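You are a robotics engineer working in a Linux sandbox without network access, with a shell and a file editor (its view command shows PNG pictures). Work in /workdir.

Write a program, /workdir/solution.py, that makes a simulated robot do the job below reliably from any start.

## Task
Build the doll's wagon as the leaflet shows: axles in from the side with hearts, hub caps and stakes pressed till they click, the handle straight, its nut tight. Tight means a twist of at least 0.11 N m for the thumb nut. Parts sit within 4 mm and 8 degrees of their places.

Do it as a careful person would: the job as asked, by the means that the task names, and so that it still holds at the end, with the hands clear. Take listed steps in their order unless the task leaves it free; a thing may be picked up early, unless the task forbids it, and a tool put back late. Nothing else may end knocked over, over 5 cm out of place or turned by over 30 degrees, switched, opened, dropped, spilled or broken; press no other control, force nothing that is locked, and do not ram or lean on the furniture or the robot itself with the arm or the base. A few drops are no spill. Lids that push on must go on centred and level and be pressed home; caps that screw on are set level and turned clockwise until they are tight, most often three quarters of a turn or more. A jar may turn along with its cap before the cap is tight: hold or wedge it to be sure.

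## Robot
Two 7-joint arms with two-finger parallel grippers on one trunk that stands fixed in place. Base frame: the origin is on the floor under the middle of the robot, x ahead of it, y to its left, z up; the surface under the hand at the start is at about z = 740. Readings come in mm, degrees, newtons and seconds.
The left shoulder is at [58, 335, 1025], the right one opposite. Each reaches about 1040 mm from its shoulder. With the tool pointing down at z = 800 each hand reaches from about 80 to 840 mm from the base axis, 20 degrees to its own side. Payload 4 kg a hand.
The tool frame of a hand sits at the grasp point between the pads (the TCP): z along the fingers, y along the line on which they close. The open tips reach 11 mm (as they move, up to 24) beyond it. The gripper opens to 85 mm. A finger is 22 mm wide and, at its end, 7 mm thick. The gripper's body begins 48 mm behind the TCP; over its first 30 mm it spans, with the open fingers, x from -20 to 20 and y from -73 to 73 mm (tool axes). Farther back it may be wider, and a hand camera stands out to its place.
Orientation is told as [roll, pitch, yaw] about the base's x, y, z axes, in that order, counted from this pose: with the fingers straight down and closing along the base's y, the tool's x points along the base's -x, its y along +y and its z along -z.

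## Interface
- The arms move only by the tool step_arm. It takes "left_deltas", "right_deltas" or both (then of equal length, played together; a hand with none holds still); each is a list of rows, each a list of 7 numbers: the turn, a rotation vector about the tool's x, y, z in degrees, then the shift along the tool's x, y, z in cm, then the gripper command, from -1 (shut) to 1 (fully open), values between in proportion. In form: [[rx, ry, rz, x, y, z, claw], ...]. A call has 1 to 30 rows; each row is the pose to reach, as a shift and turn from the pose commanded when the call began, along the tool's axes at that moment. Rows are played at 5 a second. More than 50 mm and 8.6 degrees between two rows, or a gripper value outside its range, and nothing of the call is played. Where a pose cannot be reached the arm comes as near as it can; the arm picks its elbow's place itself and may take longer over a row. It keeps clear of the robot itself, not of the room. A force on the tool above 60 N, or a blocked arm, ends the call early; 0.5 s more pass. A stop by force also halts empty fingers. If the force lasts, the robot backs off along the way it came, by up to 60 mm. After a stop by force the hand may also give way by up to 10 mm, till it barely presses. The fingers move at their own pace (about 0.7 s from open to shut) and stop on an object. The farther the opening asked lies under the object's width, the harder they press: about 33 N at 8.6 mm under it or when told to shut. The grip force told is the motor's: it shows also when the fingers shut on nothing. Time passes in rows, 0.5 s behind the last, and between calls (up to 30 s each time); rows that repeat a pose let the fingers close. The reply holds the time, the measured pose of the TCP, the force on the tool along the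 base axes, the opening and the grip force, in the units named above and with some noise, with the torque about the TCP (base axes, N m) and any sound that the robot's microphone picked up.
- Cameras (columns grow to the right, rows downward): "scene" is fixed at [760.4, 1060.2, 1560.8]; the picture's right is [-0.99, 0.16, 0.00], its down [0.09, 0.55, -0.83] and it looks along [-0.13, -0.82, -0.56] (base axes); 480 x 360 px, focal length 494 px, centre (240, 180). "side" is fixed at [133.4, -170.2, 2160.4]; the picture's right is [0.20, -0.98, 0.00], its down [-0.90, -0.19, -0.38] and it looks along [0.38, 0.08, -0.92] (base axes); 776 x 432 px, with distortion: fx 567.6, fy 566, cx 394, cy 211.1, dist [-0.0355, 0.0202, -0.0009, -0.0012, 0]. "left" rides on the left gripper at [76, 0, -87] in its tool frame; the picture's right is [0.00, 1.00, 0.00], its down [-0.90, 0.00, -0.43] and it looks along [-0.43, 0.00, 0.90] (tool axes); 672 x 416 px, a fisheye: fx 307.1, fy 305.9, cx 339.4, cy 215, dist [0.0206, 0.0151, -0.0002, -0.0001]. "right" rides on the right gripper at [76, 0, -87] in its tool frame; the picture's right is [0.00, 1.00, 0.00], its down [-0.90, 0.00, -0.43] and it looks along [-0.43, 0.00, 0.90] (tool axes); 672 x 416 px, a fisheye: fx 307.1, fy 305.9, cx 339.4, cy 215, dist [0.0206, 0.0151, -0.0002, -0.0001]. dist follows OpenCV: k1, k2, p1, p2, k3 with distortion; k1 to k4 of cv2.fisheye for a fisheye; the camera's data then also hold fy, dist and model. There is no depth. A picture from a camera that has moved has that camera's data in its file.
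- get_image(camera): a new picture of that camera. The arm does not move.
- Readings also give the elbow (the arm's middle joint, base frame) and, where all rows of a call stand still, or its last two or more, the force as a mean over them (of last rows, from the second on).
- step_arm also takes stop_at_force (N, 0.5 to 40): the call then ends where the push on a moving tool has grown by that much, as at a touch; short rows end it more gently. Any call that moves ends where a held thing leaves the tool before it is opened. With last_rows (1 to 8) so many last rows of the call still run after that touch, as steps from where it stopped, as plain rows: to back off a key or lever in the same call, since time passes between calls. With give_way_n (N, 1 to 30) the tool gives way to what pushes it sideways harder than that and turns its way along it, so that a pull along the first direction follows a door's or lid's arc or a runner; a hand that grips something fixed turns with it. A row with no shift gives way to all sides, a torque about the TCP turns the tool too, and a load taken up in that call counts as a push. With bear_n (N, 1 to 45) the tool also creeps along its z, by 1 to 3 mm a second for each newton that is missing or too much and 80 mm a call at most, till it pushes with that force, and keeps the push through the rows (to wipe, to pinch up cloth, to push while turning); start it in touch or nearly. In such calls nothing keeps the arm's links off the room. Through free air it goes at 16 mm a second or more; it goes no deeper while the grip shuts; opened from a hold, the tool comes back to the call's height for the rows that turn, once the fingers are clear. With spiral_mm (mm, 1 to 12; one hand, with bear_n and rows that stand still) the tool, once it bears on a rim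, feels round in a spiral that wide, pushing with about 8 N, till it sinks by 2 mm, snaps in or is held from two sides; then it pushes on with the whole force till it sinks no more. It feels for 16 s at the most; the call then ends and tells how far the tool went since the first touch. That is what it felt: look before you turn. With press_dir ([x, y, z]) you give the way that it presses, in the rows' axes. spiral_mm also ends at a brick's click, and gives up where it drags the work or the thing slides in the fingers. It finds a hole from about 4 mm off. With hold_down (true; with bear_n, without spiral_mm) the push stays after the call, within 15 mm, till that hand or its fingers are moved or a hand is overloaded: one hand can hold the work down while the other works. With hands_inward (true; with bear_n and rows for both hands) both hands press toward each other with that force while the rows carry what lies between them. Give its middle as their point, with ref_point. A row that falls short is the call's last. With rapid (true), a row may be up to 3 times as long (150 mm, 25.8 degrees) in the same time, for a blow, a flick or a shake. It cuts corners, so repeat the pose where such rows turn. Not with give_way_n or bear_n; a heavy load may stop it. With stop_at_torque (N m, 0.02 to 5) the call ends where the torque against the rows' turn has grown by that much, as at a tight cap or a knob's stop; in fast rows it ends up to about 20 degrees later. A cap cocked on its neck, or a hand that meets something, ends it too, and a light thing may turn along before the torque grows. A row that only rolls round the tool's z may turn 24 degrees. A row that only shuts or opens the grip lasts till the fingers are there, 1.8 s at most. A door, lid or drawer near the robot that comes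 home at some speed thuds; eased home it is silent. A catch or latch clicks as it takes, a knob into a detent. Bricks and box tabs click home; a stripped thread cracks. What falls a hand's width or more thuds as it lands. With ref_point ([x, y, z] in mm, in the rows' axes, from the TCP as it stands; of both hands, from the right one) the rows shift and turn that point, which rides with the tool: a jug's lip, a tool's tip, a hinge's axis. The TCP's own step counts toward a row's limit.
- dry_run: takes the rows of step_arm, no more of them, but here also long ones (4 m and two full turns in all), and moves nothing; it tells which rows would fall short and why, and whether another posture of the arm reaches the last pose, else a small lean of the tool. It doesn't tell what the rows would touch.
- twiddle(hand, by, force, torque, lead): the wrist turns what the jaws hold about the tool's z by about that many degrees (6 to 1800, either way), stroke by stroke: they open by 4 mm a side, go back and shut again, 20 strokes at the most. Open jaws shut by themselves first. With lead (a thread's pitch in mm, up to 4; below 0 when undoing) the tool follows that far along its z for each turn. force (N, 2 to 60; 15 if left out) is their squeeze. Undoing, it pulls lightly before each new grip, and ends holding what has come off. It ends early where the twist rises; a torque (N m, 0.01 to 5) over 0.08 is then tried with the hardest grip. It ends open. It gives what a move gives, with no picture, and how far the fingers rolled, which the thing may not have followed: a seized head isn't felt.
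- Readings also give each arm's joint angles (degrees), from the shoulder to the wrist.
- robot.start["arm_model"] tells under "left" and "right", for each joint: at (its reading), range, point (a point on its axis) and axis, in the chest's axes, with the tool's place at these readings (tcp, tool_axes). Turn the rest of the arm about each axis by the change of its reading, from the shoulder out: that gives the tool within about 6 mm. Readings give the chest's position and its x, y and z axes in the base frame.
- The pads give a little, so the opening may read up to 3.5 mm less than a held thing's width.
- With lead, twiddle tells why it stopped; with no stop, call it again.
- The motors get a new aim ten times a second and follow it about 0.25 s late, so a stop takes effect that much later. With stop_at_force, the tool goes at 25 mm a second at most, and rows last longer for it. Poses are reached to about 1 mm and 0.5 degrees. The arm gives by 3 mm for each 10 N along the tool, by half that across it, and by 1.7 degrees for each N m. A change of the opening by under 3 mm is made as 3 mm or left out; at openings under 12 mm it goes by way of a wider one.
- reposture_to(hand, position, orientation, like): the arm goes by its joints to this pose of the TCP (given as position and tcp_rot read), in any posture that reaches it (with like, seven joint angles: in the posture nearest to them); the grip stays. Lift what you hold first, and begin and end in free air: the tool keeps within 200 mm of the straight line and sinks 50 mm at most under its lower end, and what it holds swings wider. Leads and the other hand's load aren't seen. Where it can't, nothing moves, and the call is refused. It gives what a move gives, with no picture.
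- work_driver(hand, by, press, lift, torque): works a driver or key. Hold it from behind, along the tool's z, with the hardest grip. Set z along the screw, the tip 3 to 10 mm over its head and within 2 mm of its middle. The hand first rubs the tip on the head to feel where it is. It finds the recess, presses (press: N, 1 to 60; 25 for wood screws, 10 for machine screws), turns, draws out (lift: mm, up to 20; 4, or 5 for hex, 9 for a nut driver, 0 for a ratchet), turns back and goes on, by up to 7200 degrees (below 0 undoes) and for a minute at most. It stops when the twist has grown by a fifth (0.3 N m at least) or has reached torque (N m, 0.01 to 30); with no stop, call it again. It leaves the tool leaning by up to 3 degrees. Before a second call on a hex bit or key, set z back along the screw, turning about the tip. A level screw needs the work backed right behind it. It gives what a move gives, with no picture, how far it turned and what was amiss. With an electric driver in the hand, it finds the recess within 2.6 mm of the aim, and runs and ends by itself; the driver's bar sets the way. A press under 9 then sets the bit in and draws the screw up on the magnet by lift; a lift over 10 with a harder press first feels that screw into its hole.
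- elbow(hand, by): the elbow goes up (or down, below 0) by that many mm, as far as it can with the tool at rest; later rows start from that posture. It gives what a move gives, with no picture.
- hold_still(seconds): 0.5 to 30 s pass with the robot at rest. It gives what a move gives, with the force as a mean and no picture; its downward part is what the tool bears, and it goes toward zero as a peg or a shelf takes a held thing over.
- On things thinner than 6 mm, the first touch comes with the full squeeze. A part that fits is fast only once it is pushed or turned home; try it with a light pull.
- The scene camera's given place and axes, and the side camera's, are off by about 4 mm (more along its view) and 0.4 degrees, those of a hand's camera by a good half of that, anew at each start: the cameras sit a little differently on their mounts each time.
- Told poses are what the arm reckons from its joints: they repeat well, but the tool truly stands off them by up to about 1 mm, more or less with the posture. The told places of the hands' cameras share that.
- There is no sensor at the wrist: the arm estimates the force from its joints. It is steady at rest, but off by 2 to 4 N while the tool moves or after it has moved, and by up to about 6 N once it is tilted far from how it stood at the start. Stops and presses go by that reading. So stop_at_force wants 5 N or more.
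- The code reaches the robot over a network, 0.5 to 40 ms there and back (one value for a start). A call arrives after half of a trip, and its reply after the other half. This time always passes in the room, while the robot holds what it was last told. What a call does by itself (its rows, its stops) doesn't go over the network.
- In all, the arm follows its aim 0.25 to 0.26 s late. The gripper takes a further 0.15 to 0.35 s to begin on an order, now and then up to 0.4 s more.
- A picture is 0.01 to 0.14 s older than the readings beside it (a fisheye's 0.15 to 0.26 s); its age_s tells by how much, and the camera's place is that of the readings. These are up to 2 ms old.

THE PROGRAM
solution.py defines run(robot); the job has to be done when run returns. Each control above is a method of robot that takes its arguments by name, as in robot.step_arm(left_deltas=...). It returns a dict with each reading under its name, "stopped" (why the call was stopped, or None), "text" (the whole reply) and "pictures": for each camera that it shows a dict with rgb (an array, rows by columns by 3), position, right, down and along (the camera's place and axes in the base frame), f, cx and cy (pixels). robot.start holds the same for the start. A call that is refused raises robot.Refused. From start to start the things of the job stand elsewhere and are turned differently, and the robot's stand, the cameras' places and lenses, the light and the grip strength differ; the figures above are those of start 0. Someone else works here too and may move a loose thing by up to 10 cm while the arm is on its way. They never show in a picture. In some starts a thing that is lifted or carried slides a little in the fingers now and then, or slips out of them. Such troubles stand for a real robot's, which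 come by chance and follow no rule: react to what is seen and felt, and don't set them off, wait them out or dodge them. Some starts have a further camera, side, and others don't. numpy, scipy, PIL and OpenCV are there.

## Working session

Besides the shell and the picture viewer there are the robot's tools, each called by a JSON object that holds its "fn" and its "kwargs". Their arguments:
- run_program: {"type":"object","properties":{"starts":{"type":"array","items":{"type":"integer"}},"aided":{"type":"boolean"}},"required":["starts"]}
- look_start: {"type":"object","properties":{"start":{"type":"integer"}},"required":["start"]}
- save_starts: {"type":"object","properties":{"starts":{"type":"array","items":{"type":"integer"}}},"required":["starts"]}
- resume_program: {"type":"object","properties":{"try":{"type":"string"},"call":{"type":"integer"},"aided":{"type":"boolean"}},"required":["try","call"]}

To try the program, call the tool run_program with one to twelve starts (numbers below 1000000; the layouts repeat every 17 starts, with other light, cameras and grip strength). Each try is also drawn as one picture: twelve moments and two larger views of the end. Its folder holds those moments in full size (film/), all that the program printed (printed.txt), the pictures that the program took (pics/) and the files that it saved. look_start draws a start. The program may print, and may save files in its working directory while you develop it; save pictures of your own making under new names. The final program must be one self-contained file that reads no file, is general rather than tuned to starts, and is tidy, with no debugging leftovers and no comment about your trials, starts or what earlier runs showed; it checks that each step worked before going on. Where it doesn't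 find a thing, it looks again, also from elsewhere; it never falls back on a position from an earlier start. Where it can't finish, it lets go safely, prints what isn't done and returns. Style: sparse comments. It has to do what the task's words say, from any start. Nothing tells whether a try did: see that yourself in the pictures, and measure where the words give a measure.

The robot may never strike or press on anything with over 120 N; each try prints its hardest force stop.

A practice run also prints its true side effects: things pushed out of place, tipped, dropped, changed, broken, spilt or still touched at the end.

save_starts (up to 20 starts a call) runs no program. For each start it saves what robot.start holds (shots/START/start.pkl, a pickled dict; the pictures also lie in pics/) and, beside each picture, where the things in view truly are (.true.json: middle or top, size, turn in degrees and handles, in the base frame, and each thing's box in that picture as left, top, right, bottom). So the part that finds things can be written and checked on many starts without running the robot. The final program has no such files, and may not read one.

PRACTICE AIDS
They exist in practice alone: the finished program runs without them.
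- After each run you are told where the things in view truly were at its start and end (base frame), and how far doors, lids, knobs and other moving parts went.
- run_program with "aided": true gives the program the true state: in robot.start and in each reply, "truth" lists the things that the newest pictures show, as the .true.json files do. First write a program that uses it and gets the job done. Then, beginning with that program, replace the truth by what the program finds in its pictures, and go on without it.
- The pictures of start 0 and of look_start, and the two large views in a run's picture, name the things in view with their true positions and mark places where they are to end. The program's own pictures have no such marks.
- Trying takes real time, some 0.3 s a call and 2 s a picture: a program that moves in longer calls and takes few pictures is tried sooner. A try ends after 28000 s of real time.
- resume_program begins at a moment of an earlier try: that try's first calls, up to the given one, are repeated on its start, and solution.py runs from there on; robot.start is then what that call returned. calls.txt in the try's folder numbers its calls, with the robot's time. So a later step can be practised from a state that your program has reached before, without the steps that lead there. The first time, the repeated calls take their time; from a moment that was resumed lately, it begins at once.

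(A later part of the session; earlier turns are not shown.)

```bash
cd /workdir && cat src/a_geom.py src/b_vision.py
```

```text
"""Builds the doll's wagon with two arms and their hand cameras. Lengths in mm, angles in degrees."""
import contextlib
import itertools

import cv2
import numpy as np
from scipy.spatial import ConvexHull
from scipy.spatial.transform import Rotation

TABLE = 740.0
X, Y, Z = np.eye(3)
inv, norm = np.linalg.inv, np.linalg.norm


class Trouble(Exception):
    """A step did not work."""


class NoWay(Trouble):
    """No path was found, and nothing has moved."""


# ---------------------------------------------------------------- poses

def shift(x=0.0, y=0.0, z=0.0):
    T = np.eye(4)
    T[:3, 3] = x, y, z
    return T


def turn(vector):
    T = np.eye(4)
    T[:3, :3] = cv2.Rodrigues(np.radians(np.asarray(vector, float)))[0]
    return T


def turn_of(T):
    return Rotation.from_matrix(T[:3, :3]).as_rotvec(degrees=True)


def unit(v):
    return v / (norm(v, axis=-1, keepdims=True) + 1e-12)


def frame(origin, z, x):
    """The pose with this z axis and with its x axis as near to x as can be."""
    T = shift(*origin)
    T[:3, 2] = unit(np.asarray(z, float))
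    T[:3, 1] = unit(np.cross(T[:3, 2], x))
    T[:3, 0] = np.cross(T[:3, 1], T[:3, 2])
    return T


def put(T, points):
    return np.asarray(points, float) @ T[:3, :3].T + T[:3, 3]


def about(point, T):
    return shift(*point) @ T @ shift(*-np.asarray(point, float))


def level(x, y, yaw, z=TABLE):
    return shift(x, y, z) @ turn(Z * yaw)


def heading(v):
    return np.degrees(np.arctan2(v[1], v[0]))


def angle(a, b):
    return np.degrees(np.arccos(np.clip(unit(a) @ unit(b), -1, 1)))


def wrap(degrees):
    return (degrees + 180) % 360 - 180


def between(A, B, s):
    D = inv(A) @ B
    return A @ shift(*D[:3, 3] * s) @ turn(turn_of(D) * s)


# ---------------------------------------------------------------- shapes

class Solid:
    """A convex piece. Paint (a hole, a disc) is only seen, never touched."""

    def __init__(self, points, colour=None, paint=False):
        points = np.asarray(points, float)
        hull = ConvexHull(points)
        self.colour, self.paint = colour, paint
        self.corners = points[hull.vertices]
        self.planes = hull.equations[np.unique(hull.equations.round(3), axis=0, return_index=True)[1]]
        self.centre = (points.min(0) + points.max(0)) / 2
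        self.radius = norm(points - self.centre, axis=1).max()
        step = max(5.0, self.radius / 9)
        edges = {tuple(sorted(e)) for t in hull.simplices for e in itertools.combinations(t, 2)}
        skin = np.vstack([np.linspace(points[i], points[j], int(norm(points[i] - points[j]) / step) + 2)
                          for i, j in sorted(edges)])
        skin = skin[np.argsort(-norm(skin - self.centre, axis=1), kind="stable")]
        self.skin = skin[np.unique(np.round((skin - self.centre) / step), axis=0, return_index=True)[1]]

    def distance(self, points):
        return (points @ self.planes[:, :3].T + self.planes[:, 3]).max(-1)


def box(xs, ys, zs, colour=None, bevel=0.0):
    corners = np.array(list(itertools.product(xs, ys, zs)), float)
    inward = np.sign(corners.mean(0) - corners) * bevel
    return Solid(np.vstack([corners + inward * (1 - e) for e in np.eye(3)]), colour)


def lathe(profile, colour=None, at=np.eye(4), sides=24, **more):
    """A solid round the z axis of `at`, from (z, radius) pairs."""
    a = np.arange(sides) * 2 * np.pi / sides
    return Solid(put(at, [(r * c, r * s, z) for z, r in profile for c, s in zip(np.cos(a), np.sin(a))]),
                 colour, **more)


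def spot(point, normal, radius, colour="hole", proud=0.2):
    at = frame(point, normal, np.roll(normal, 1))
    return lathe([(proud - 0.05, radius), (proud, radius)], colour, at, paint=True)


def rail(length, colour):
    return [box((-length / 2, length / 2), (-11, 11), (0, 10), colour, 0.8)] + [
        spot((s * (length / 2 - 13), 0, z), n, 5.5) for s in (-1, 1) for z, n in ((10, Z), (0, -Z))]


AXLES = (62, -62)                       # the body's frame: deck top, x to the tongue, z up when on its wheels
AXLE_DEPTH, HALF_WIDTH, STUD = -44, 55, (142, 0, -30)
CORNERS = [(-87, 42), (-87, -42), (87, 42), (87, -42)]
SHAFT = 151

# Axles, caps and stakes have their origin at the leading end and go in along their z.
SHAPES = {
    "body": [box((-100, 100), (-55, 55), (-10, 0), "red", 0.8), box((73, 172), (-12, 12), (-40, -30), "wood", 0.6),
             lathe([(0, 4), (23, 4)], "steel", shift(*STUD), 12)]
            + [box((x - 11, x + 11), (-55, 55), (-56, -10), "wood", 0.6) for x in AXLES]
            + [spot((x, s * 55, AXLE_DEPTH), s * Y, 3.5) for x in AXLES for s in (-1, 1)]
            + [spot((x, y, 0), Z, 3.7) for x, y in CORNERS],
    "wheel": [lathe([(-7, 26.5), (-5.5, 28), (5.5, 28), (7, 26.5)], "black", sides=32)]
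             + [spot(s * 7 * Z, s * Z, 19.6, "yellow") for s in (-1, 1)]
             + [spot(s * 7 * Z, s * Z, 5, proud=0.4) for s in (-1, 1)],
    "axle": [lathe([(-SHAFT, 3), (-3, 3)], "pale", sides=16), lathe([(-3, 3), (-2, 3), (0, 1.5)], "pale", sides=16),
             lathe([(-SHAFT - 12, 8), (-SHAFT - 11, 9), (-SHAFT, 9)], "ivory")],
    "cap": [lathe([(-13, 7.3), (-11, 8.8), (0, 8.8)], "blue"), spot((0, 0, 0), Z, 3.7)],
    "stake": [lathe([(-9, 3.5), (-2, 3.5), (0, 1.8)], "wood", sides=16), lathe([(-21, 8.5), (-9, 8.5)], "wood"),
              lathe([(-48, 3), (-46, 4.9), (-21, 4.9)], "wood", sides=16)],
    "long rail": rail(200, "white"),
    "short rail": rail(110, "blue"),
    "handle": [box((-11, 90), (-11, 11), (0, 9), "red", 0.8), box((87, 101), (-24, 24), (0, 9), "red", 1.2),
               spot((0, 0, 9), Z, 4.4), spot((0, 0, 0), -Z, 4.4)],
    "nut": [lathe([(0, 10.7), (1.5, 12.1), (12.5, 12.1), (14, 10.7)], "brass"), spot((0, 0, 14), Z, 4.6)],
    "rack": [box((-49, 49), (-74, 74), (0, 16), "brown")],
    "cradle": [box((-60, 60), (-40, 40), (0, 6), "brown")]
              + [box((x - 4.5, x + 4.5), (-40, 40), (6, 23), "brown") for x in (-45, 45)],
    "block": [box((-20, 20), (-80, 80), (0, 20), "brown")] + [spot((0, y, 20), Z, 3.7) for y in (-60, -20, 20, 60)],
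}


class Thing:
    """A part or fixture. Its pose T counts from what it is on: the room, a hand or another thing."""

    def __init__(self, kind, T, on=None, solids=None):
        self.kind, self.T, self.on = kind, T, on
        self.solids = solids or SHAPES[kind]
        corners = np.vstack([s.corners for s in self.solids])
        self.centre = (corners.min(0) + corners.max(0)) / 2
        self.lost = self.propped = False

    def base(self, view=None):
        return np.eye(4) if self.on is None else self.on.pose(view)

    def pose(self, view=None):
        return self.base(view) @ self.T

    def middle(self):
        return put(self.pose(), self.centre)

    def move_to(self, on):
        T = self.pose()
        self.on = on
        self.T = inv(self.base()) @ T

    def rides(self, other):
        return self is other or self.on is other or isinstance(self.on, Thing) and self.on.rides(other)

    def pieces(self, view=None):
        T = self.pose(view)
        return [(s, T) for s in self.solids]


def first_hit(origin, rays, pieces):
    """For each ray the index of the nearest piece it meets (-1 for none) and the distance."""
    who, depth = np.full(len(rays), -1), np.full(len(rays), np.inf)
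    for i, (solid, T) in enumerate(pieces):
        start = (origin - T[:3, 3]) @ T[:3, :3]
        local = rays @ T[:3, :3]
        to = solid.centre - start
        near = np.flatnonzero(to @ to - (local @ to) ** 2 < solid.radius ** 2)
        if len(near):
            slope = local[near] @ solid.planes[:, :3].T + 1e-12
            t = -(solid.planes[:, :3] @ start + solid.planes[:, 3]) / slope
            enter, leave = np.where(slope < 0, t, -np.inf).max(1), np.where(slope > 0, t, np.inf).min(1)
            hit = (enter < leave) & (enter > 0) & (enter < depth[near])
            who[near[hit]], depth[near[hit]] = i, enter[hit]
    return who, depth


def separation(pieces, others, enough=40.0):
    """The smallest gap between two sets of pieces, up to `enough`; negative where they overlap."""
    pieces, others = ([p for p in group if not p[0].paint] for group in (pieces, others))
    if not pieces or not others:
        return enough
    centres = np.array([put(T, s.centre) for s, T in pieces])
    radii = np.array([s.radius for s, _ in pieces])
    for b, B in others:
        back = inv(B)
        bound = b.distance(put(back, centres)) - radii
        for i in np.argsort(bound):
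            if bound[i] >= enough:
                break
            a, A = pieces[i]
            enough = min(enough, b.distance(put(back @ A, a.skin)).min())
            if b.radius < 200:
                enough = min(enough, a.distance(put(inv(A) @ B, b.skin)).min())
    return enough


# ---------------------------------------------------------------- seeing

def ramp(x, low, high):
    return np.clip((x - low) / (high - low), 0, 1)


def sample(image, uv):
    uv = uv.astype(np.float32)
    return cv2.remap(image, uv[..., 0], uv[..., 1], cv2.INTER_LINEAR, borderMode=cv2.BORDER_REPLICATE)


class View:
    """A hand camera's picture, balanced so that the table is a neutral 1."""

    def __init__(self, hand, picture, hands):
        self.hand = hand
        self.tools = {h: h.T for h in hands}
        self.arms = [piece for h in hands for piece in h.pieces()]
        self.focal = np.array([picture["f"], picture["fy"]])
        self.centre = np.array([picture["cx"], picture["cy"]])
        self.bend = np.r_[np.asarray(picture["dist"])[3::-1], 1]
        rgb = np.asarray(picture["rgb"], np.float32)
        self.size = np.array(rgb.shape[1::-1])
        few = cv2.blur(rgb, (5, 5))[::4, ::4].reshape(-1, 3) + 1
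        few = few[few.sum(1) > np.percentile(few.sum(1), 50)]
        tint = few / few.mean(1, keepdims=True)
        if hand.tint is None:
            hand.tint = np.median(tint, 0)
        plain = norm(tint - hand.tint, axis=1) < 0.1
        white = np.median(few[plain], 0) if plain.sum() > 300 else hand.tint * np.median(few.mean(1))
        self.rgb = (rgb / white).astype(np.float32)
        self.maps, self.wobble = {}, np.eye(4)

    def pose(self):
        return self.tools[self.hand] @ self.hand.mount @ self.wobble

    def lens(self, points):
        r = norm(points[..., :2], axis=-1, keepdims=True) + 1e-9
        t = np.arctan2(r, points[..., 2:])
        return points[..., :2] / r * t * np.polyval(self.bend, np.minimum(t * t, 2)) * self.focal + self.centre

    def project(self, points):
        return self.lens(put(inv(self.pose()), points))

    def rays(self, uv):
        xy = (uv - self.centre) / self.focal
        t = r = norm(xy, axis=-1, keepdims=True) + 1e-9
        for _ in range(6):
            t = r / np.polyval(self.bend, t * t)
        return np.concatenate([xy / r * np.sin(t), np.cos(t)], -1) @ self.pose()[:3, :3].T

    def holds(self, uv, margin=4):
        inside = ((uv > margin) & (uv < self.size - 1 - margin)).all(-1)
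        return inside & (norm(uv - self.centre, axis=-1) < 0.48 * self.size[0])

    def likeness(self, colour):
        if colour not in self.maps:
            soft = cv2.GaussianBlur(self.rgb, (0, 0), 0.7) + 0.04
            r, g, b = np.log(soft).transpose(2, 0, 1)
            value = soft.max(2)
            red = ramp(r - g - 0.5 * (g - b), 0.45, 0.95)
            warm = (g - b - 0.3 * np.maximum(r - g, 0)) * (1 - red)
            if colour == "hole":
                image = -np.log(value) / 0.7
            elif colour in ("light", "ivory"):
                image = b / (0.5 if colour == "light" else 0.25)
            elif colour == "dot":
                image = ramp(value / cv2.morphologyEx(value, cv2.MORPH_CLOSE, np.ones((25, 25))), 0.8, 0.35)
            elif colour == "white":
                around = cv2.medianBlur(np.clip(value * 150, 0, 255).astype(np.uint8), 81) / np.float32(150)
                image = ramp(soft.min(2) / (around + 0.01), 0.85, 1.12)
            else:
                image = {"red": red, "blue": ramp(b - r, 0.25, 0.8), "wood": ramp(warm, 0.08, 0.28),
                         "pale": ramp(warm, 0.05, 0.2) * ramp(warm, 0.55, 0.35) * ramp(value, 0.4, 0.8),
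                         "brown": ramp(warm, 0.25, 0.45) * ramp(r - g, 0.12, 0.25),
                         "brass": ramp(warm, 0.35, 0.75), "yellow": ramp(2 * g - b - r, 0.35, 0.8),
                         "black": ramp(value, 0.55, 0.3) * ramp(warm, 0.35, 0.15) * (1 - red),
                         }.get(colour, 0 * red)
            self.maps[colour] = image.astype(np.float32)
        return self.maps[colour]

    def covered(self, pieces):
        """The mask of the pixels that these pieces fill."""
        mask = np.zeros(self.size[::-1], np.uint8)
        for solid, T in (p for p in pieces if p[0].colour):
            points = put(inv(self.pose()) @ T, solid.skin)
            uv = self.lens(points[unit(points)[:, 2] > 0.2])
            if len(uv) > 2:
                cv2.fillConvexPoly(mask, cv2.convexHull(uv.astype(np.int32)), 1)
        return cv2.dilate(mask, np.ones((7, 7)))

    def outline(self, solid, T):
        """Points round the solid's silhouette, their pixels and the outward normals."""
        seen = inv(self.pose()) @ T
        corners = put(seen, solid.corners)
        flat = corners @ frame((0, 0, 0), put(seen, solid.centre), X + 0.01 * Y)[:3, :3]
        flat = flat[:, :2] / np.maximum(flat[:, 2:], 1)
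        ring = cv2.convexHull(flat.astype(np.float32) * 1000, returnPoints=False)[:, 0]
        ring = np.r_[ring, ring[0]]
        run = np.r_[0, np.cumsum(norm(np.diff(unit(corners[ring]), axis=0), axis=1))] * self.focal[0]
        count = int(np.clip(run[-1] / 3, 12, 160))
        at = (np.arange(count) + 0.5) * run[-1] / count
        points, ahead = (np.stack([np.interp(at + d, run, c) for c in solid.corners[ring].T], 1) for d in (0, 0.2))
        uv = self.lens(put(seen, points))
        along = unit(self.lens(put(seen, ahead)) - uv)
        return put(T, points), uv, np.stack([along[:, 1], -along[:, 0]], 1)

    def edges(self, thing, others, reach):
        """Where the picture has the outline of a thing, with the stakes and rails on it: points (its own frame),
        normals, matched offsets, found flags and weights."""
        origin = self.pose()[:3, 3]
        group = [thing] + [t for t in others if t.on is thing and t.kind in ("stake", "long rail", "short rail")]
        own = [p for t in group for p in t.pieces(self)]
        pieces = own + [p for p in sum((t.pieces(self) for t in others if t not in group), self.arms) if p[0].colour]
        rings = [self.outline(*p) for p in own]
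        index = np.concatenate([np.full(len(r[0]), i) for i, r in enumerate(rings)])
        points, uv, out = (np.vstack(part) for part in zip(*rings))
        probes = self.rays(np.vstack([uv - 0.8 * out, uv + 2.5 * out]))
        who, depth = (a.reshape(2, -1) for a in first_hit(origin, probes, pieces))
        colours = np.array([s.colour for s, _ in pieces] + ["table"])
        inner, outer = colours[index], colours[who[1]]
        paint, bold = np.array([s.paint for s, _ in own])[index], np.isin(outer, ("red", "blue", "yellow", "black"))
        keep = (who[0] == index) & (depth[1] > norm(points - origin, axis=1) - 3) & self.holds(uv)
        keep &= (inner != outer) & (inner != "steel") & ((inner != "white") | bold)
        keep &= ((inner != "black") | (outer != "finger")) & (~paint | (who[1] >= 0) & (who[1] < len(own)))
        points, uv, out, paint, bold, inner, outer = (a[keep] for a in (points, uv, out, paint, bold, inner, outer))
        points = put(inv(thing.pose(self)), points)
        if not len(points):
            return points, out, np.zeros(0), paint, np.zeros(0)

        t = np.arange(-reach - 1.5, reach + 1.6, 0.5)
        line = uv[:, None] + t[:, None] * out[:, None]
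        profile = np.zeros(line.shape[:2])
        inner = np.where(np.isin(inner, ("pale", "wood")) & (outer == "brown"), "light", inner)
        for colour in set(inner) - {"white"}:
            profile[inner == colour] = sample(self.likeness(colour), line[inner == colour])
        for colour in set(outer[bold]):
            some = (outer == colour) & (inner != "hole") & (inner != "ivory")
            if some.any():
                profile[some] = (profile[some] - sample(self.likeness(colour), line[some])) * 0.6
        step = profile[:, :-6] - profile[:, 6:]
        step = np.minimum(np.where((inner == "ivory")[:, None], abs(step), step), 1.5)
        best = (step * (1 - 0.4 * (t[3:-3] / reach) ** 2)).argmax(1)
        offset = t[3:-3][best]
        found = step[np.arange(len(best)), best] > 0.3
        for _ in range(2):
            rgb = sample(self.rgb, uv[:, None] + (offset[:, None] + np.linspace(-2, 2, 9))[..., None] * out[:, None])
            span = rgb[:, :1] - rgb[:, -1:]
            share = np.clip(((rgb - rgb[:, -1:]) * span).sum(2) / ((span * span).sum(2) + 1e-6), 0, 1)
            offset = offset + np.clip((share.sum(1) - 4.5) * 0.5, -0.8, 0.8)
        return points, out, (uv * out).sum(1) + offset, found, 1.0 + 2 * paint


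# How far a fit may move something along and about its x, y and z.
FLAT, STILL = (15, 15, 0, 0, 0, 10), (0.7, 0.7, 0, 0, 0, 0.4)
FREE = (10, 10, 10, 15, 15, 15)
SNUG, SLID = (0.8, 0.5, 0.8, 0.6, 0.8, 0.6), (6, 0.5, 6, 0.6, 10, 0.6)
WOBBLE, MOUNTING = (0.5, 0.5, 0.7, 0.12, 0.12, 0.12), (3, 3, 4, 0.5, 0.5, 0.5)


def fit(gives, views, others, reach=8, tune=False):
    """Moves things, each as far as its give allows, till their outlines match the views. Each picture may be a
    little off and each outline a little fat or thin; with `tune` the camera's mount moves too.
    Returns for each thing the outline points that matched and those in view."""
    things, pairs = list(gives), list(itertools.product(range(len(gives)), range(len(views))))
    sigma = np.r_[np.ravel([*gives.values(), *[WOBBLE] * len(views), np.multiply(MOUNTING, tune)]), [0.4] * len(pairs)]
    stiffness, total, fat = (sigma + 1e-6) ** -2, np.zeros(len(sigma)), len(sigma) - len(pairs)
    for width in (reach, max(reach / 2, 3), 3, 2):
        marks = [views[j].edges(things[i], others, width) for i, j in pairs]
        for tolerance in (0.7 * width, 0.45 * width, 0.3 * width):
            H, g, tally = np.diag(stiffness), -total * stiffness, np.zeros((len(things), 2))
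            for k, ((i, j), (points, out, target, found, sharp)) in enumerate(zip(pairs, marks)):
                thing, view = things[i], views[j]
                to_camera = inv(view.pose()) @ thing.base(view)
                placed = put(thing.T, points)
                seen = put(to_camera, placed)
                now = (view.lens(seen) * out).sum(1)
                slope = np.stack([(view.lens(seen + 0.1 * e) * out).sum(1) - now for e in np.eye(3)], 1) / 0.1
                pull = slope @ to_camera[:3, :3]
                camera = np.hstack([-slope, -np.radians(np.cross(seen, slope))])
                J = np.column_stack([pull, np.radians(np.cross(placed - put(thing.T, thing.centre), pull)),
                                     camera, camera, np.ones(len(now))])
                error = target - now - total[fat + k]
                weight = found * sharp / (1 + (error / tolerance) ** 2) ** 2 / 2
                slots = np.r_[6 * i + np.arange(6), 6 * (len(things) + j) + np.arange(6), fat - 6:fat, fat + k]
                H[np.ix_(slots, slots)] += J.T @ (J * weight[:, None])
                g[slots] += J.T @ (weight * error)
                tally[i] += sharp @ (found & (abs(error) < 1.3)), sharp.sum()
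            step = np.linalg.solve(H, g)
            total += step
            *moves, mount = step[:fat].reshape(-1, 6)
            for thing, d in zip(things, moves):
                thing.T = shift(*d[:3]) @ about(put(thing.T, thing.centre), turn(d[3:])) @ thing.T
            for view, d in zip(views, moves[len(things):]):
                view.wobble = view.wobble @ shift(*d[:3]) @ turn(d[3:])
            if tune:
                views[0].hand.mount = views[0].hand.mount @ shift(*mount[:3]) @ turn(mount[3:])
    for view in views:
        view.wobble = np.eye(4)
    return tally


STANDING, OVER = turn(Y * 90), turn(X * 180)
WHEEL_SLOTS = [shift(x, y, 34) @ STANDING for x in (-28, 28) for y in (-40, 40)]
AXLE_SLOTS = [shift(86.5, y, 21) @ STANDING for y in (-22, 22)]
DECK = 69.7

# The ways each kind lies: its pose over a spot of the table, its colours with their heights, the turns to try.
# An axle's second way is with a wheel on it; the last way of a wheel or an axle is in its holder.
LIES = {
    "body": [(OVER, {"red": 10, "wood": 50}, range(0, 360, 4)),
             (shift(0, 0, DECK), {"red": DECK, "wood": 40}, range(0, 360, 4))],
    "rack": [(shift(), {"brown": 16, "black": 52}, range(0, 180, 4))],
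    "cradle": [(shift(), {"brown": 12, "pale": 23}, range(0, 360, 3))],
    "block": [(shift(), {"brown": 18, "dot": 20}, range(0, 180, 3))],
    "long rail": [(shift(), {"white": 10, "dot": 10}, np.arange(0, 180, 1.5))],
    "short rail": [(shift(), {"blue": 7}, range(0, 180, 4))],
    "handle": [(shift(-45), {"red": 6}, range(0, 360, 5))],
    "nut": [(shift(), {"brass": 9}, [0]), (shift(-7, 0, 12) @ STANDING, {"brass": 16}, range(0, 180, 20))],
    "cap": [(OVER, {"blue": 8}, [0]), (shift(6.5, 0, 8.8) @ STANDING, {"blue": 11}, range(0, 360, 30)),
            (shift(0, 0, 13), {"blue": 8}, [0]), (shift(5.1, 0, 12.8) @ turn(Y * 52), {"blue": 11}, [0])],
    "stake": [(shift(23.8, 0, 10.8) @ turn(Y * 82), {"wood": 9}, range(0, 360, 12))],
    "wheel": [(shift(0, 0, 7), {"yellow": 14, "black": 12}, [0])]
             + [(shift(0, 0, z) @ STANDING, {"black": z + 18}, range(0, 180, 10)) for z in (28, 34)],
    "axle": [(shift(81.5, 0, z) @ turn(Y * slope), {"pale": height}, range(0, 360, 2))
             for z, slope, height in ((2.9, 92.3, 8), (44, 77, 28), (21, 90, 23))],
}
CONTENTS = {"rack": [("wheel", T) for T in WHEEL_SLOTS], "cradle": [("axle", T) for T in AXLE_SLOTS]}
CELL = 2.0


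def from_above(views, colour, height, corner, shape, blockers):
    """A map of the colour's likeness at that height over the table, merged from the views."""
    grid = np.dstack([*(np.indices(shape) * CELL + np.reshape(corner, (2, 1, 1))), np.full(shape, TABLE + height)])
    total, weights = np.zeros(shape), np.full(shape, 1e-4)
    for view in views:
        uv = view.project(grid)
        away = view.pose()[:3, 3] - grid
        far = norm(away, axis=2)
        hidden = view.covered(view.arms + [(s, T) for t in blockers for s, T in t.pieces(view)
                                           if put(T, s.corners)[:, 2].max() > TABLE + height + 3])
        weight = view.holds(uv) * (sample(hidden, uv) == 0) * (away[..., 2] / far) ** 3 * (300 / far) ** 2
        total += weight * sample(view.likeness(colour), uv)
        weights += weight
    return (total / weights).astype(np.float32)


def stencil(pieces, colour, yaw):
    """Positive where the pieces show the colour from above, negative round that."""
    half = int(max(norm(put(T, s.corners)[:, :2], axis=1).max() for s, T in pieces) / CELL) + 7
    mask = np.zeros((2 * half + 1,) * 2, np.uint8)
    for solid, T in sorted(pieces, key=lambda p: put(p[1], p[0].corners)[:, 2].max()):
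        xy = put(turn(Z * yaw) @ T, solid.corners)[:, 1::-1] / CELL + half
        shows = solid.colour == {"dot": "hole"}.get(colour, colour)
        cv2.fillConvexPoly(mask, cv2.convexHull((xy * 16).astype(np.int32)), int(shows), shift=4)
    inner = cv2.erode(mask, np.ones((3, 3))) + 0.3 * mask
    ring = cv2.dilate(mask, cv2.getStructuringElement(cv2.MORPH_ELLIPSE, (9, 9))) - mask
    return (inner / inner.sum() - ring / ring.sum()).astype(np.float32)


def search(pieces, colours, yaws, views, low, high, blockers, floor):
    """The best matches of pieces that lie on a floor between two corners, as (score, level pose)."""
    pad = len(stencil(pieces, next(iter(colours)), 0)) // 2
    corner = np.asarray(low, float) - pad * CELL
    shape = tuple((np.subtract(high, low) / CELL).astype(int) + 2 * pad + 1)
    maps = {c: from_above(views, c, floor + h, corner, shape, blockers) for c, h in colours.items()}
    best, best_yaw = np.zeros(np.subtract(shape, 2 * pad)), np.zeros(np.subtract(shape, 2 * pad))
    for yaw in yaws:
        parts = [np.maximum(cv2.matchTemplate(maps[c], stencil(pieces, c, yaw), cv2.TM_CCORR), 0) for c in colours]
        score = np.prod(parts, 0) ** (1 / len(parts))
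        best_yaw[score > best] = yaw
        best = np.maximum(best, score)
    for _ in range(25):
        i, j = np.unravel_index(best.argmax(), best.shape)
        yield best[i, j], level(low[0] + i * CELL, low[1] + j * CELL, best_yaw[i, j], TABLE + floor)
        cv2.circle(best, (int(j), int(i)), 9, 0, -1)
```

```bash
cd /workdir && cat src/c_arm.py src/d_rig.py
```

```text
# ---------------------------------------------------------------- arms

MOUNT = frame((76, 0, -87), (-0.4298, 0, 0.9029), Y)
PALM = [box((-20, 20), (-38, 38), (-80, -62), "finger"), box((-60, -30), (-18, 18), (-126, -78), "finger"),
        lathe([(-142, 42), (-85, 44), (-72, 30)], "finger", sides=12),
        lathe([(-340, 48), (-142, 46)], "arm", sides=12),
        Solid([(x, y, z) for x, z in ((56, -88), (94, -70), (110, -104), (95, -190), (40, -205), (40, -130))
               for y in (-32, 32)])]
FINGERS = {}


def tip_of(width):
    """How far the finger tips reach beyond the TCP at an opening."""
    return np.sqrt(57.5 ** 2 - (width / 2 - 5.5) ** 2) - 33


def gripper(width):
    width = int(round(np.clip(width, 0, 85)))
    if width not in FINGERS:
        w, t = width / 2, tip_of(width)
        outlines = [(11, [(w, t), (w + 7.5, t), (w + 9, t - 37), (w, t - 37)]),
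                    (13.5, [(w + 8, t - 25), (w + 31, t - 47), (w + 31, t - 57), (w + 1, t - 48)]),
                    (19.5, [(w + 2, t - 41), (w + 13, t - 41), (20, -80), (7, -80)]),
                    (9, [(w + 31, t - 49), (w + 20, t - 54), (30, -88), (62 + width / 12, -64 - width / 3.5)])]
        FINGERS[width] = [Solid([(x, s * y, z) for y, z in yz for x in (-half, half)], "finger")
                          for half, yz in outlines for s in (-1, 1)]
    return FINGERS[width] + PALM


def spin(axis, degrees):
    return turn(axis * degrees)[:3, :3]


class Hand:
    def __init__(self, start, name):
        self.name = name
        self.side = 1 if name == "left" else -1
        self.mount, self.tint, self.wall = MOUNT, None, -np.inf
        self.claw, self.opening, self.held, self.busy = 1.0, 85.0, None, False
        model = start["arm_model"][name]
        chest = frame(start["chest position"], start["chest axes"][2], start["chest axes"][0])
        self.rest, self.limits = np.array(model["at"]), np.array(model["range"])
        self.points, self.axes = put(chest, model["point"]), unit(np.array(model["axis"]) @ chest[:3, :3].T)
        self.tool = chest @ frame(model["tcp"], model["tool_axes"][2], model["tool_axes"][0])
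        straight, (self.shoulder, elbow, wrist) = self.forward(np.zeros(7))
        self.straight, self.stem = straight[:3, :3], norm(straight[:3, 3] - wrist)
        self.signs = np.sign([turn_of(self.forward(e)[0] @ inv(straight)).sum() for e in np.eye(7)])
        self.bones = elbow[2] - self.shoulder[2], wrist[2] - elbow[2]
        self.links = [lathe([(-30, r), (b + 30, r)], "arm", sides=10) for b, r in zip(self.bones, (85, 50))]
        self.read(start)
        self.aim = self.free = self.T
        self.berth = shift(*((330, 500, 1000) if name == "left" else (370, -360, 1000)))
        T = self.berth @ turn(Y * 180)
        self.parked = self.pieces(T, 85, self.joints(T)) + [(lathe([(-210, 125), (20, 125)], "arm", sides=8), T)]

    def read(self, reply):
        get = lambda key: np.array(reply[f"{self.name}_{key}"], float)
        self.T = shift(*get("position"))
        self.T[:3, :3] = Rotation.from_euler("xyz", get("tcp_rot"), degrees=True).as_matrix() * [-1, 1, -1]
        self.q, self.width, self.force = get("joint angles"), float(get("grip_width")), get("ft_force")

    def pose(self, view=None):
        return view.tools[self] if view else self.T

    def span(self):
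        return max(self.width, 42.5 * (self.claw + 1))

    def forward(self, q):
        """The tool's pose and the places of shoulder, elbow and wrist at these joint angles."""
        T, joints = np.eye(4), []
        for point, axis, by in zip(self.points, self.axes, q - self.rest):
            joints.append(put(T, point))
            T = T @ about(point, turn(axis * by))
        return T @ self.tool, joints[1::2]

    def joints(self, T, swivel=0.0, passes=2):
        """Joint angles for a pose with the elbow up (swivelled inward by that much); None if out of reach."""
        wrist = aim = T[:3, 3] - self.stem * T[:3, 2]
        a, b = self.bones
        q = None
        for _ in range(passes):
            aim = aim if q is None else aim + wrist - self.forward(q)[1][2]
            line = aim - self.shoulder
            d = norm(line)
            if not 200 < d < a + b - 1:
                return None
            up = spin(line / d, self.side * swivel) @ unit(Z - line * line[2] / d ** 2)
            hinge = np.cross(up, line / d)
            upper = spin(hinge, -np.degrees(np.arccos((a * a + d * d - b * b) / (2 * a * d)))) @ line / d
            A = np.column_stack([np.cross(hinge, upper), hinge, upper])
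            bend = angle(upper, line - a * upper)
            first, second = (Rotation.from_matrix(M).as_euler("ZYZ", degrees=True)
                             for M in (A, (A @ spin(Y, bend)).T @ T[:3, :3] @ self.straight.T))
            if abs(first[2]) > 100:
                first = wrap(first * [1, -1, 1] + [180, 0, 180])
            q = np.r_[first, bend, second] * self.signs
        return q

    def strain(self, q):
        """How awkward a posture is, or how near the wall its elbow: 0 is easy, 1 and more is not to be used."""
        if q is None:
            return 9.0
        room = np.minimum(q - self.limits[:, 0], self.limits[:, 1] - q)
        elbow = self.shoulder[1] + self.bones[0] * np.sin(np.radians(q[:2] * self.signs[:2])).prod()
        return max(*(1 - (room - 4) / 20), (45 - q[5]) / 27, (38 - q[3]) / 20, (self.wall + 180 - elbow) / 80, 0)

    def posture(self, T, passes=2):
        """The easiest of a few postures for a pose, and its strain."""
        best = None, 9.0
        for swivel in (0, -20, 15):
            q = self.joints(T, swivel, passes)
            cost = self.strain(q) + abs(swivel) / 60
            if cost < best[1]:
                best = q, cost
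            if q is None or best[1] < 0.3:
                break
        return best

    def pieces(self, T=None, width=None, q=None):
        """The gripper and, where the joint angles are known, the arm."""
        if T is None:
            T, q = self.T, self.q
        pieces = [(s, T) for s in gripper(self.width if width is None else width)]
        if q is not None:
            joints = self.forward(q)[1]
            pieces += [(s, frame(a, b - a, X + 0.1 * Y)) for s, a, b in zip(self.links, joints, joints[1:])]
        return pieces


def pointing(yaw, tilt=0.0):
    """The tool pointing down, turned by yaw and tilted with its camera side up."""
    return turn(Z * yaw) @ turn(Y * (180 + tilt))


def eased(count):
    """Shares of a way for its rows: evenly spaced but for a gentle start and end."""
    pace = np.minimum(np.minimum(np.arange(count + 3) + 1, np.arange(count + 3)[::-1] + 1) / 2.5, 1)
    return np.cumsum(pace) / pace.sum()


def rows_for(A, B, step=38.0):
    return int(max(norm(B[:3, 3] - A[:3, 3]) / step, norm(turn_of(inv(A) @ B)) / min(7.0, step / 2))) + 1


TOP = Thing("table", shift(), solids=[box((180, 1100), (-1000, 1500), (TABLE - 40, TABLE))])
WALL = -535
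TRUNK = Thing("trunk", shift(), solids=[box((-200, 150), (-480, 480), (0, 830)), box((-200, 90), (-90, 90), (0, 1700))])


def furniture(block):
    """The walls, the leaflets and the chair kit, which stand round the four-hole block."""
    leaflets = [Solid([(x, y, z) for x, z in ((42, 0), (183, 265), (245, 0)) for y in ys], "paper")
                for ys in ((-180, 252), (588, 1020))]
    return Thing("room", shift(*block.T[:3, 3]), solids=leaflets + [
        box((-900, 400), (-900, WALL), (-700, 1500)), box((250, 600), (-900, 1500), (-700, 1500)),
        box((-220, -120), (476, 666), (0, 160), "rods"), box((-230, 42), (600, 1100), (0, 30))])


class Rig:
    """The two arms in the room: moving without touching, and looking."""

    def __init__(self, robot):
        self.robot = robot
        self.hands = self.left, self.right = [Hand(robot.start, name) for name in ("left", "right")]
        self.things, self.fixed, self.clicks = [], [TRUNK], 0

    def call(self, control, **arguments):
        try:
            reply = getattr(self.robot, control)(**arguments)
        except self.robot.Refused as refusal:
            raise Trouble(f"a move was refused: {refusal}") from None
        if control != "get_image":
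            for hand in self.hands:
                hand.read(reply)
            self.clicks += str(reply.get("heard")).count("snap")
        return reply

    def other(self, hand):
        return self.right if hand is self.left else self.left

    def idle(self):
        return [hand for hand in self.hands if not hand.busy]

    def load(self, hand):
        return [t for t in self.things if t.rides(hand)]

    def scene(self):
        return [t for t in self.things if not t.lost] + self.fixed[1:]

    def lose(self, hand):
        for thing in self.load(hand):
            if thing.on is hand or thing.on.kind == "axle":
                thing.move_to(None)
                thing.lost = True

    def clutter(self, *skip):
        return [p for t in self.scene() + [TRUNK] if not any(t.rides(s) for s in skip) for p in t.pieces()]

    def obstacles(self, hand, skip=()):
        """What the hand has to miss; an idle other hand counts as parked."""
        other = self.other(hand)
        return self.clutter(hand, *skip) + (other.pieces() if other.busy else other.parked)

    def cost(self, hand, T, width, obstacles):
        """How bad it is for the hand to be at T; infinite if it cannot be."""
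        q, strain = hand.posture(T, 1)
        if strain >= 1:
            return np.inf
        pieces = hand.pieces(T, width, q)
        gap = separation(pieces, obstacles, 10)
        return np.inf if gap < 1 or separation(pieces, TOP.pieces(), 1) < 0.5 else strain + 3 / gap - 0.3

    def play(self, paths, **options):
        """Moves each hand through its poses; returns why they stopped short, if they did."""
        for first in range(0, len(next(iter(paths.values()))), 28):
            parts = {hand: [hand.aim] + poses[first:first + 28] for hand, poses in paths.items()}
            rows = {f"{hand.name}_deltas": [[*map(float, turn_of(D)), *map(float, D[:3, 3] / 10), hand.claw]
                                            for D in inv(hand.aim) @ part[1:]] for hand, part in parts.items()}
            reply = self.call("step_arm", **rows, **options)
            touched = "force on the tool changed" in (reply["stopped"] or "")
            for hand, part in parts.items():
                if touched:
                    fine = [between(A, B, s) for A, B in zip(part, part[1:]) for s in np.linspace(0, 1, 12)]
                    hand.aim = min(fine, key=lambda T: norm(T[:3, 3] - hand.T[:3, 3]))
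                elif reply["stopped"] or f"{hand.name} hand out of reach" in reply["text"]:
                    hand.aim = hand.T
                else:
                    hand.aim = part[-1]
            for hand in self.hands:
                gone = f"({hand.name} hand): the held thing left" in (reply["stopped"] or "")
                if self.load(hand) and hand.claw == -1 and (gone or hand.width < 1.5):
                    self.lose(hand)
                    raise Trouble(f"something slipped from the {hand.name} hand")
            if reply["stopped"]:
                return reply["stopped"]
        return None

    def lines(self, goals, step, **options):
        shares = eased(max(rows_for(hand.aim, T, step) for hand, T in goals.items()))
        return self.play({hand: [between(hand.aim, T, s) for s in shares] for hand, T in goals.items()}, **options)

    def line(self, hand, T, step=25.0, **options):
        return self.lines({hand: T}, step, **options)

    def settle(self, hand, T):
        if self.line(hand, T, 20):
            raise Trouble("the arm was stopped")

    def grip(self, hand, width):
        hand.claw = float(np.clip(width / 42.5 - 1, -1, 1))
        self.play({hand: [hand.aim] * 3})

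    def leg(self, hand, A, qa, B, qb, steady):
        """Poses and postures from A to B: by the joints, or `steady`, turning only about the vertical."""
        if steady:
            rough = (qb - qa) @ (hand.signs * [1, 0, 0, 0, 0, 0, -1])
            yaw = rough + wrap(heading(B[:3, 1]) - heading(A[:3, 1]) - rough)
            unturned = about(B[:3, 3], turn(-Z * yaw)) @ B
            count = rows_for(A, unturned, 30) + int(abs(yaw) / 6.5)
            poses = [between(A, unturned, s) for s in eased(count)]
            poses = [about(T[:3, 3], turn(Z * yaw * s)) @ T for T, s in zip(poses, eased(count))]
            postures = [hand.joints(T) for T in poses]
            if any(hand.strain(q) > 1.1 for q in postures) or abs(np.diff([qa, *postures], axis=0))[:, 6].max() > 90:
                return None
            return poses, postures
        rough = [hand.forward(qa + (qb - qa) * s)[0] for s in np.linspace(0, 1, 9)]
        count = int(max(rows_for(a, b, 38 / 10) for a, b in zip(rough, rough[1:])) * 0.8) + 1
        count = max(count, int(max(norm(turn_of(inv(a) @ b)) for a, b in zip(rough, rough[1:])) * 8 / 7) + 1)
        postures = [qa + (qb - qa) * s for s in eased(count)]
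        return [hand.forward(q)[0] for q in postures[:-1]] + [B], postures

    def raised(self, hand, T, height):
        """A pose over T, drawn in toward the shoulder as far as need be, and its posture."""
        inward = unit((hand.shoulder - T[:3, 3]) * [1, 1, 0])
        for pull in (0, 50, 100, 160, -60):
            above = shift(*inward * pull + Z * height) @ T
            q, strain = hand.posture(above)
            if strain < 1:
                return above, q
        return None

    def way(self, hand, T, steady, obstacles):
        """The legs of the first clear way to T, or None."""
        start, goal = (hand.T, hand.q), (T, hand.posture(T)[0])
        load = [(s, inv(hand.T) @ P) for t in self.load(hand) for s, P in t.pieces()]

        def gap(P, q):
            return separation(hand.pieces(P, hand.span(), q) + [(s, P @ G) for s, G in load], obstacles, 20)

        ends = [(gap(P, q) - 1.5, P[:3, 3]) for P, q in (start, goal)]
        if ends[1][0] < -3:
            return None
        turned = shift(*-T[:3, 3]) @ T if steady else pointing(hand.side * np.clip(160 - goal[1][6], 20, 300))
        routes = [[]] + [[self.raised(hand, P, h) for P, h in ((hand.T, a), (T, b)) if h]
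                         for a, b in ((60, 0), (0, 60), (60, 60), (130, 0), (0, 130), (130, 130), (220, 220))]
        routes += [route[:1] + [self.raised(hand, shift(x, y * hand.side, 1010) @ turned, 0)] + route[1:]
                   for x, y in ((470, 140), (470, 400)) for route in ([], routes[3], routes[6])]
        out = [self.raised(hand, shift(x, 130 * hand.side) @ P, 50) for P in (hand.T, T) for x in (0, -90, 90)]
        routes += [[stop] for stop in out] + [[a, b] for a in out[:3] for b in routes[2] + out[3:4]]
        for care, route in itertools.product((1.0, 0.4), routes):
            if any(stop is None for stop in route):
                continue
            stops = [start, *route, goal]
            legs = [self.leg(hand, *a, *b, steady) for a, b in zip(stops, stops[1:])]
            if all(legs) and all(gap(P, q) >= min(18 * care, *(min(g, g * care) + care * norm(P[:3, 3] - p) / 5 for g, p in ends))
                                 for leg in legs for P, q in zip(*leg)):
                return legs
        return None

    def travel(self, hand, T, steady=False):
        other = self.other(hand)
        q = hand.posture(T)[0]
        if q is None:
            raise NoWay("a place is out of reach")
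        obstacles = self.clutter(hand) + TOP.pieces()
        near = not other.busy and separation(hand.pieces(T, 85, q), other.pieces(), 130) < 130
        legs = None if near else self.way(hand, T, steady, obstacles + other.pieces())
        if legs is None and not other.busy:
            self.park(other)
            legs = self.way(hand, T, steady, obstacles + other.pieces())
        if legs is None:
            raise NoWay("no clear way")
        for poses, postures in legs:
            # The elbow wanders as the joints turn, so near a wall it is checked more often.
            room = [p for t in self.fixed[1:] for p in t.pieces()]
            gap = min(separation(hand.pieces(P, 0, q)[-2:-1], room, 310) for P, q in zip(poses, postures))
            swing, drift = norm(np.diff(postures, axis=0), axis=1).sum(), np.clip(gap / 4, 15, 60)
            calls = min(int(swing / max(gap / 3.5, 15)) + 1, len(poses) // 2)
            for part in np.array_split(np.arange(len(poses)), calls):
                stopped = self.play({hand: [poses[i] for i in part]})
                if stopped:
                    raise Trouble(f"stopped on the way: {stopped}")
                if norm(hand.forward(hand.q)[1][1] - hand.forward(postures[part[-1]])[1][1]) > drift:
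                    self.reposture(hand, poses[part[-1]], postures[part[-1]])
                hand.aim = between(hand.aim, hand.T, 1 if norm(hand.aim[:3, 3] - hand.T[:3, 3]) > 1.3 else 0.3)
                hand.free = hand.aim

    def reposture(self, hand, T, q):
        angles = Rotation.from_matrix(T[:3, :3] * [-1, 1, -1]).as_euler("xyz", degrees=True)
        with contextlib.suppress(Trouble):
            self.call("reposture_to", hand=hand.name, position=T[:3, 3].tolist(), orientation=angles.tolist(),
                      like=q.tolist())
            hand.aim = T

    def park(self, hand):
        if norm(hand.T[:3, 3] - hand.berth[:3, 3]) > 20:
            yaw = np.clip(180 - hand.q[6], 40, 320)
            other = self.other(hand)
            busy, other.busy = other.busy, True
            try:
                self.travel(hand, hand.berth @ pointing(hand.side * yaw))
            finally:
                other.busy = busy

    def make_way(self, hand):
        """Parks the other hand if it stands idle near this one."""
        other = self.other(hand)
        if not other.busy and separation(hand.pieces(), other.pieces(), 110) < 110:
            self.park(other)

    def look(self, hand):
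        self.call("hold_still", seconds=0.5)
        return View(hand, self.call("get_image", camera=hand.name)["pictures"][hand.name], self.hands)

    def look_at(self, hand, point, distance, stances, aside=0.05):
        """Looks at a point, which is to lie `aside` from the picture's middle away from the fingers, from the first
        of the (yaw, tilt) stances that the arm can take with ease; from farther off if need be."""
        obstacles, barred = self.obstacles(hand) + TOP.pieces(), []
        for far in np.multiply(distance, (1, 1.25, 1.55)):
            options = []
            for rank, (yaw, tilt) in enumerate(stances):
                T = pointing(yaw, tilt)
                T = shift(*point - put(T @ MOUNT, far * unit(Z - aside * Y))) @ T
                q, strain = hand.posture(T)
                options += [(strain + rank / len(stances) / 2, T, q)] * int(strain < 1)
            for _, T, q in sorted(options, key=lambda option: option[0]):
                if all(norm(T[:3, 3] - p) > 70 for p in barred):
                    if separation(hand.pieces(T, hand.span(), q), obstacles, 25) >= 25:
                        with contextlib.suppress(NoWay):
                            self.travel(hand, T)
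                            return self.look(hand)
                        barred.append(T[:3, 3])
        return None
```

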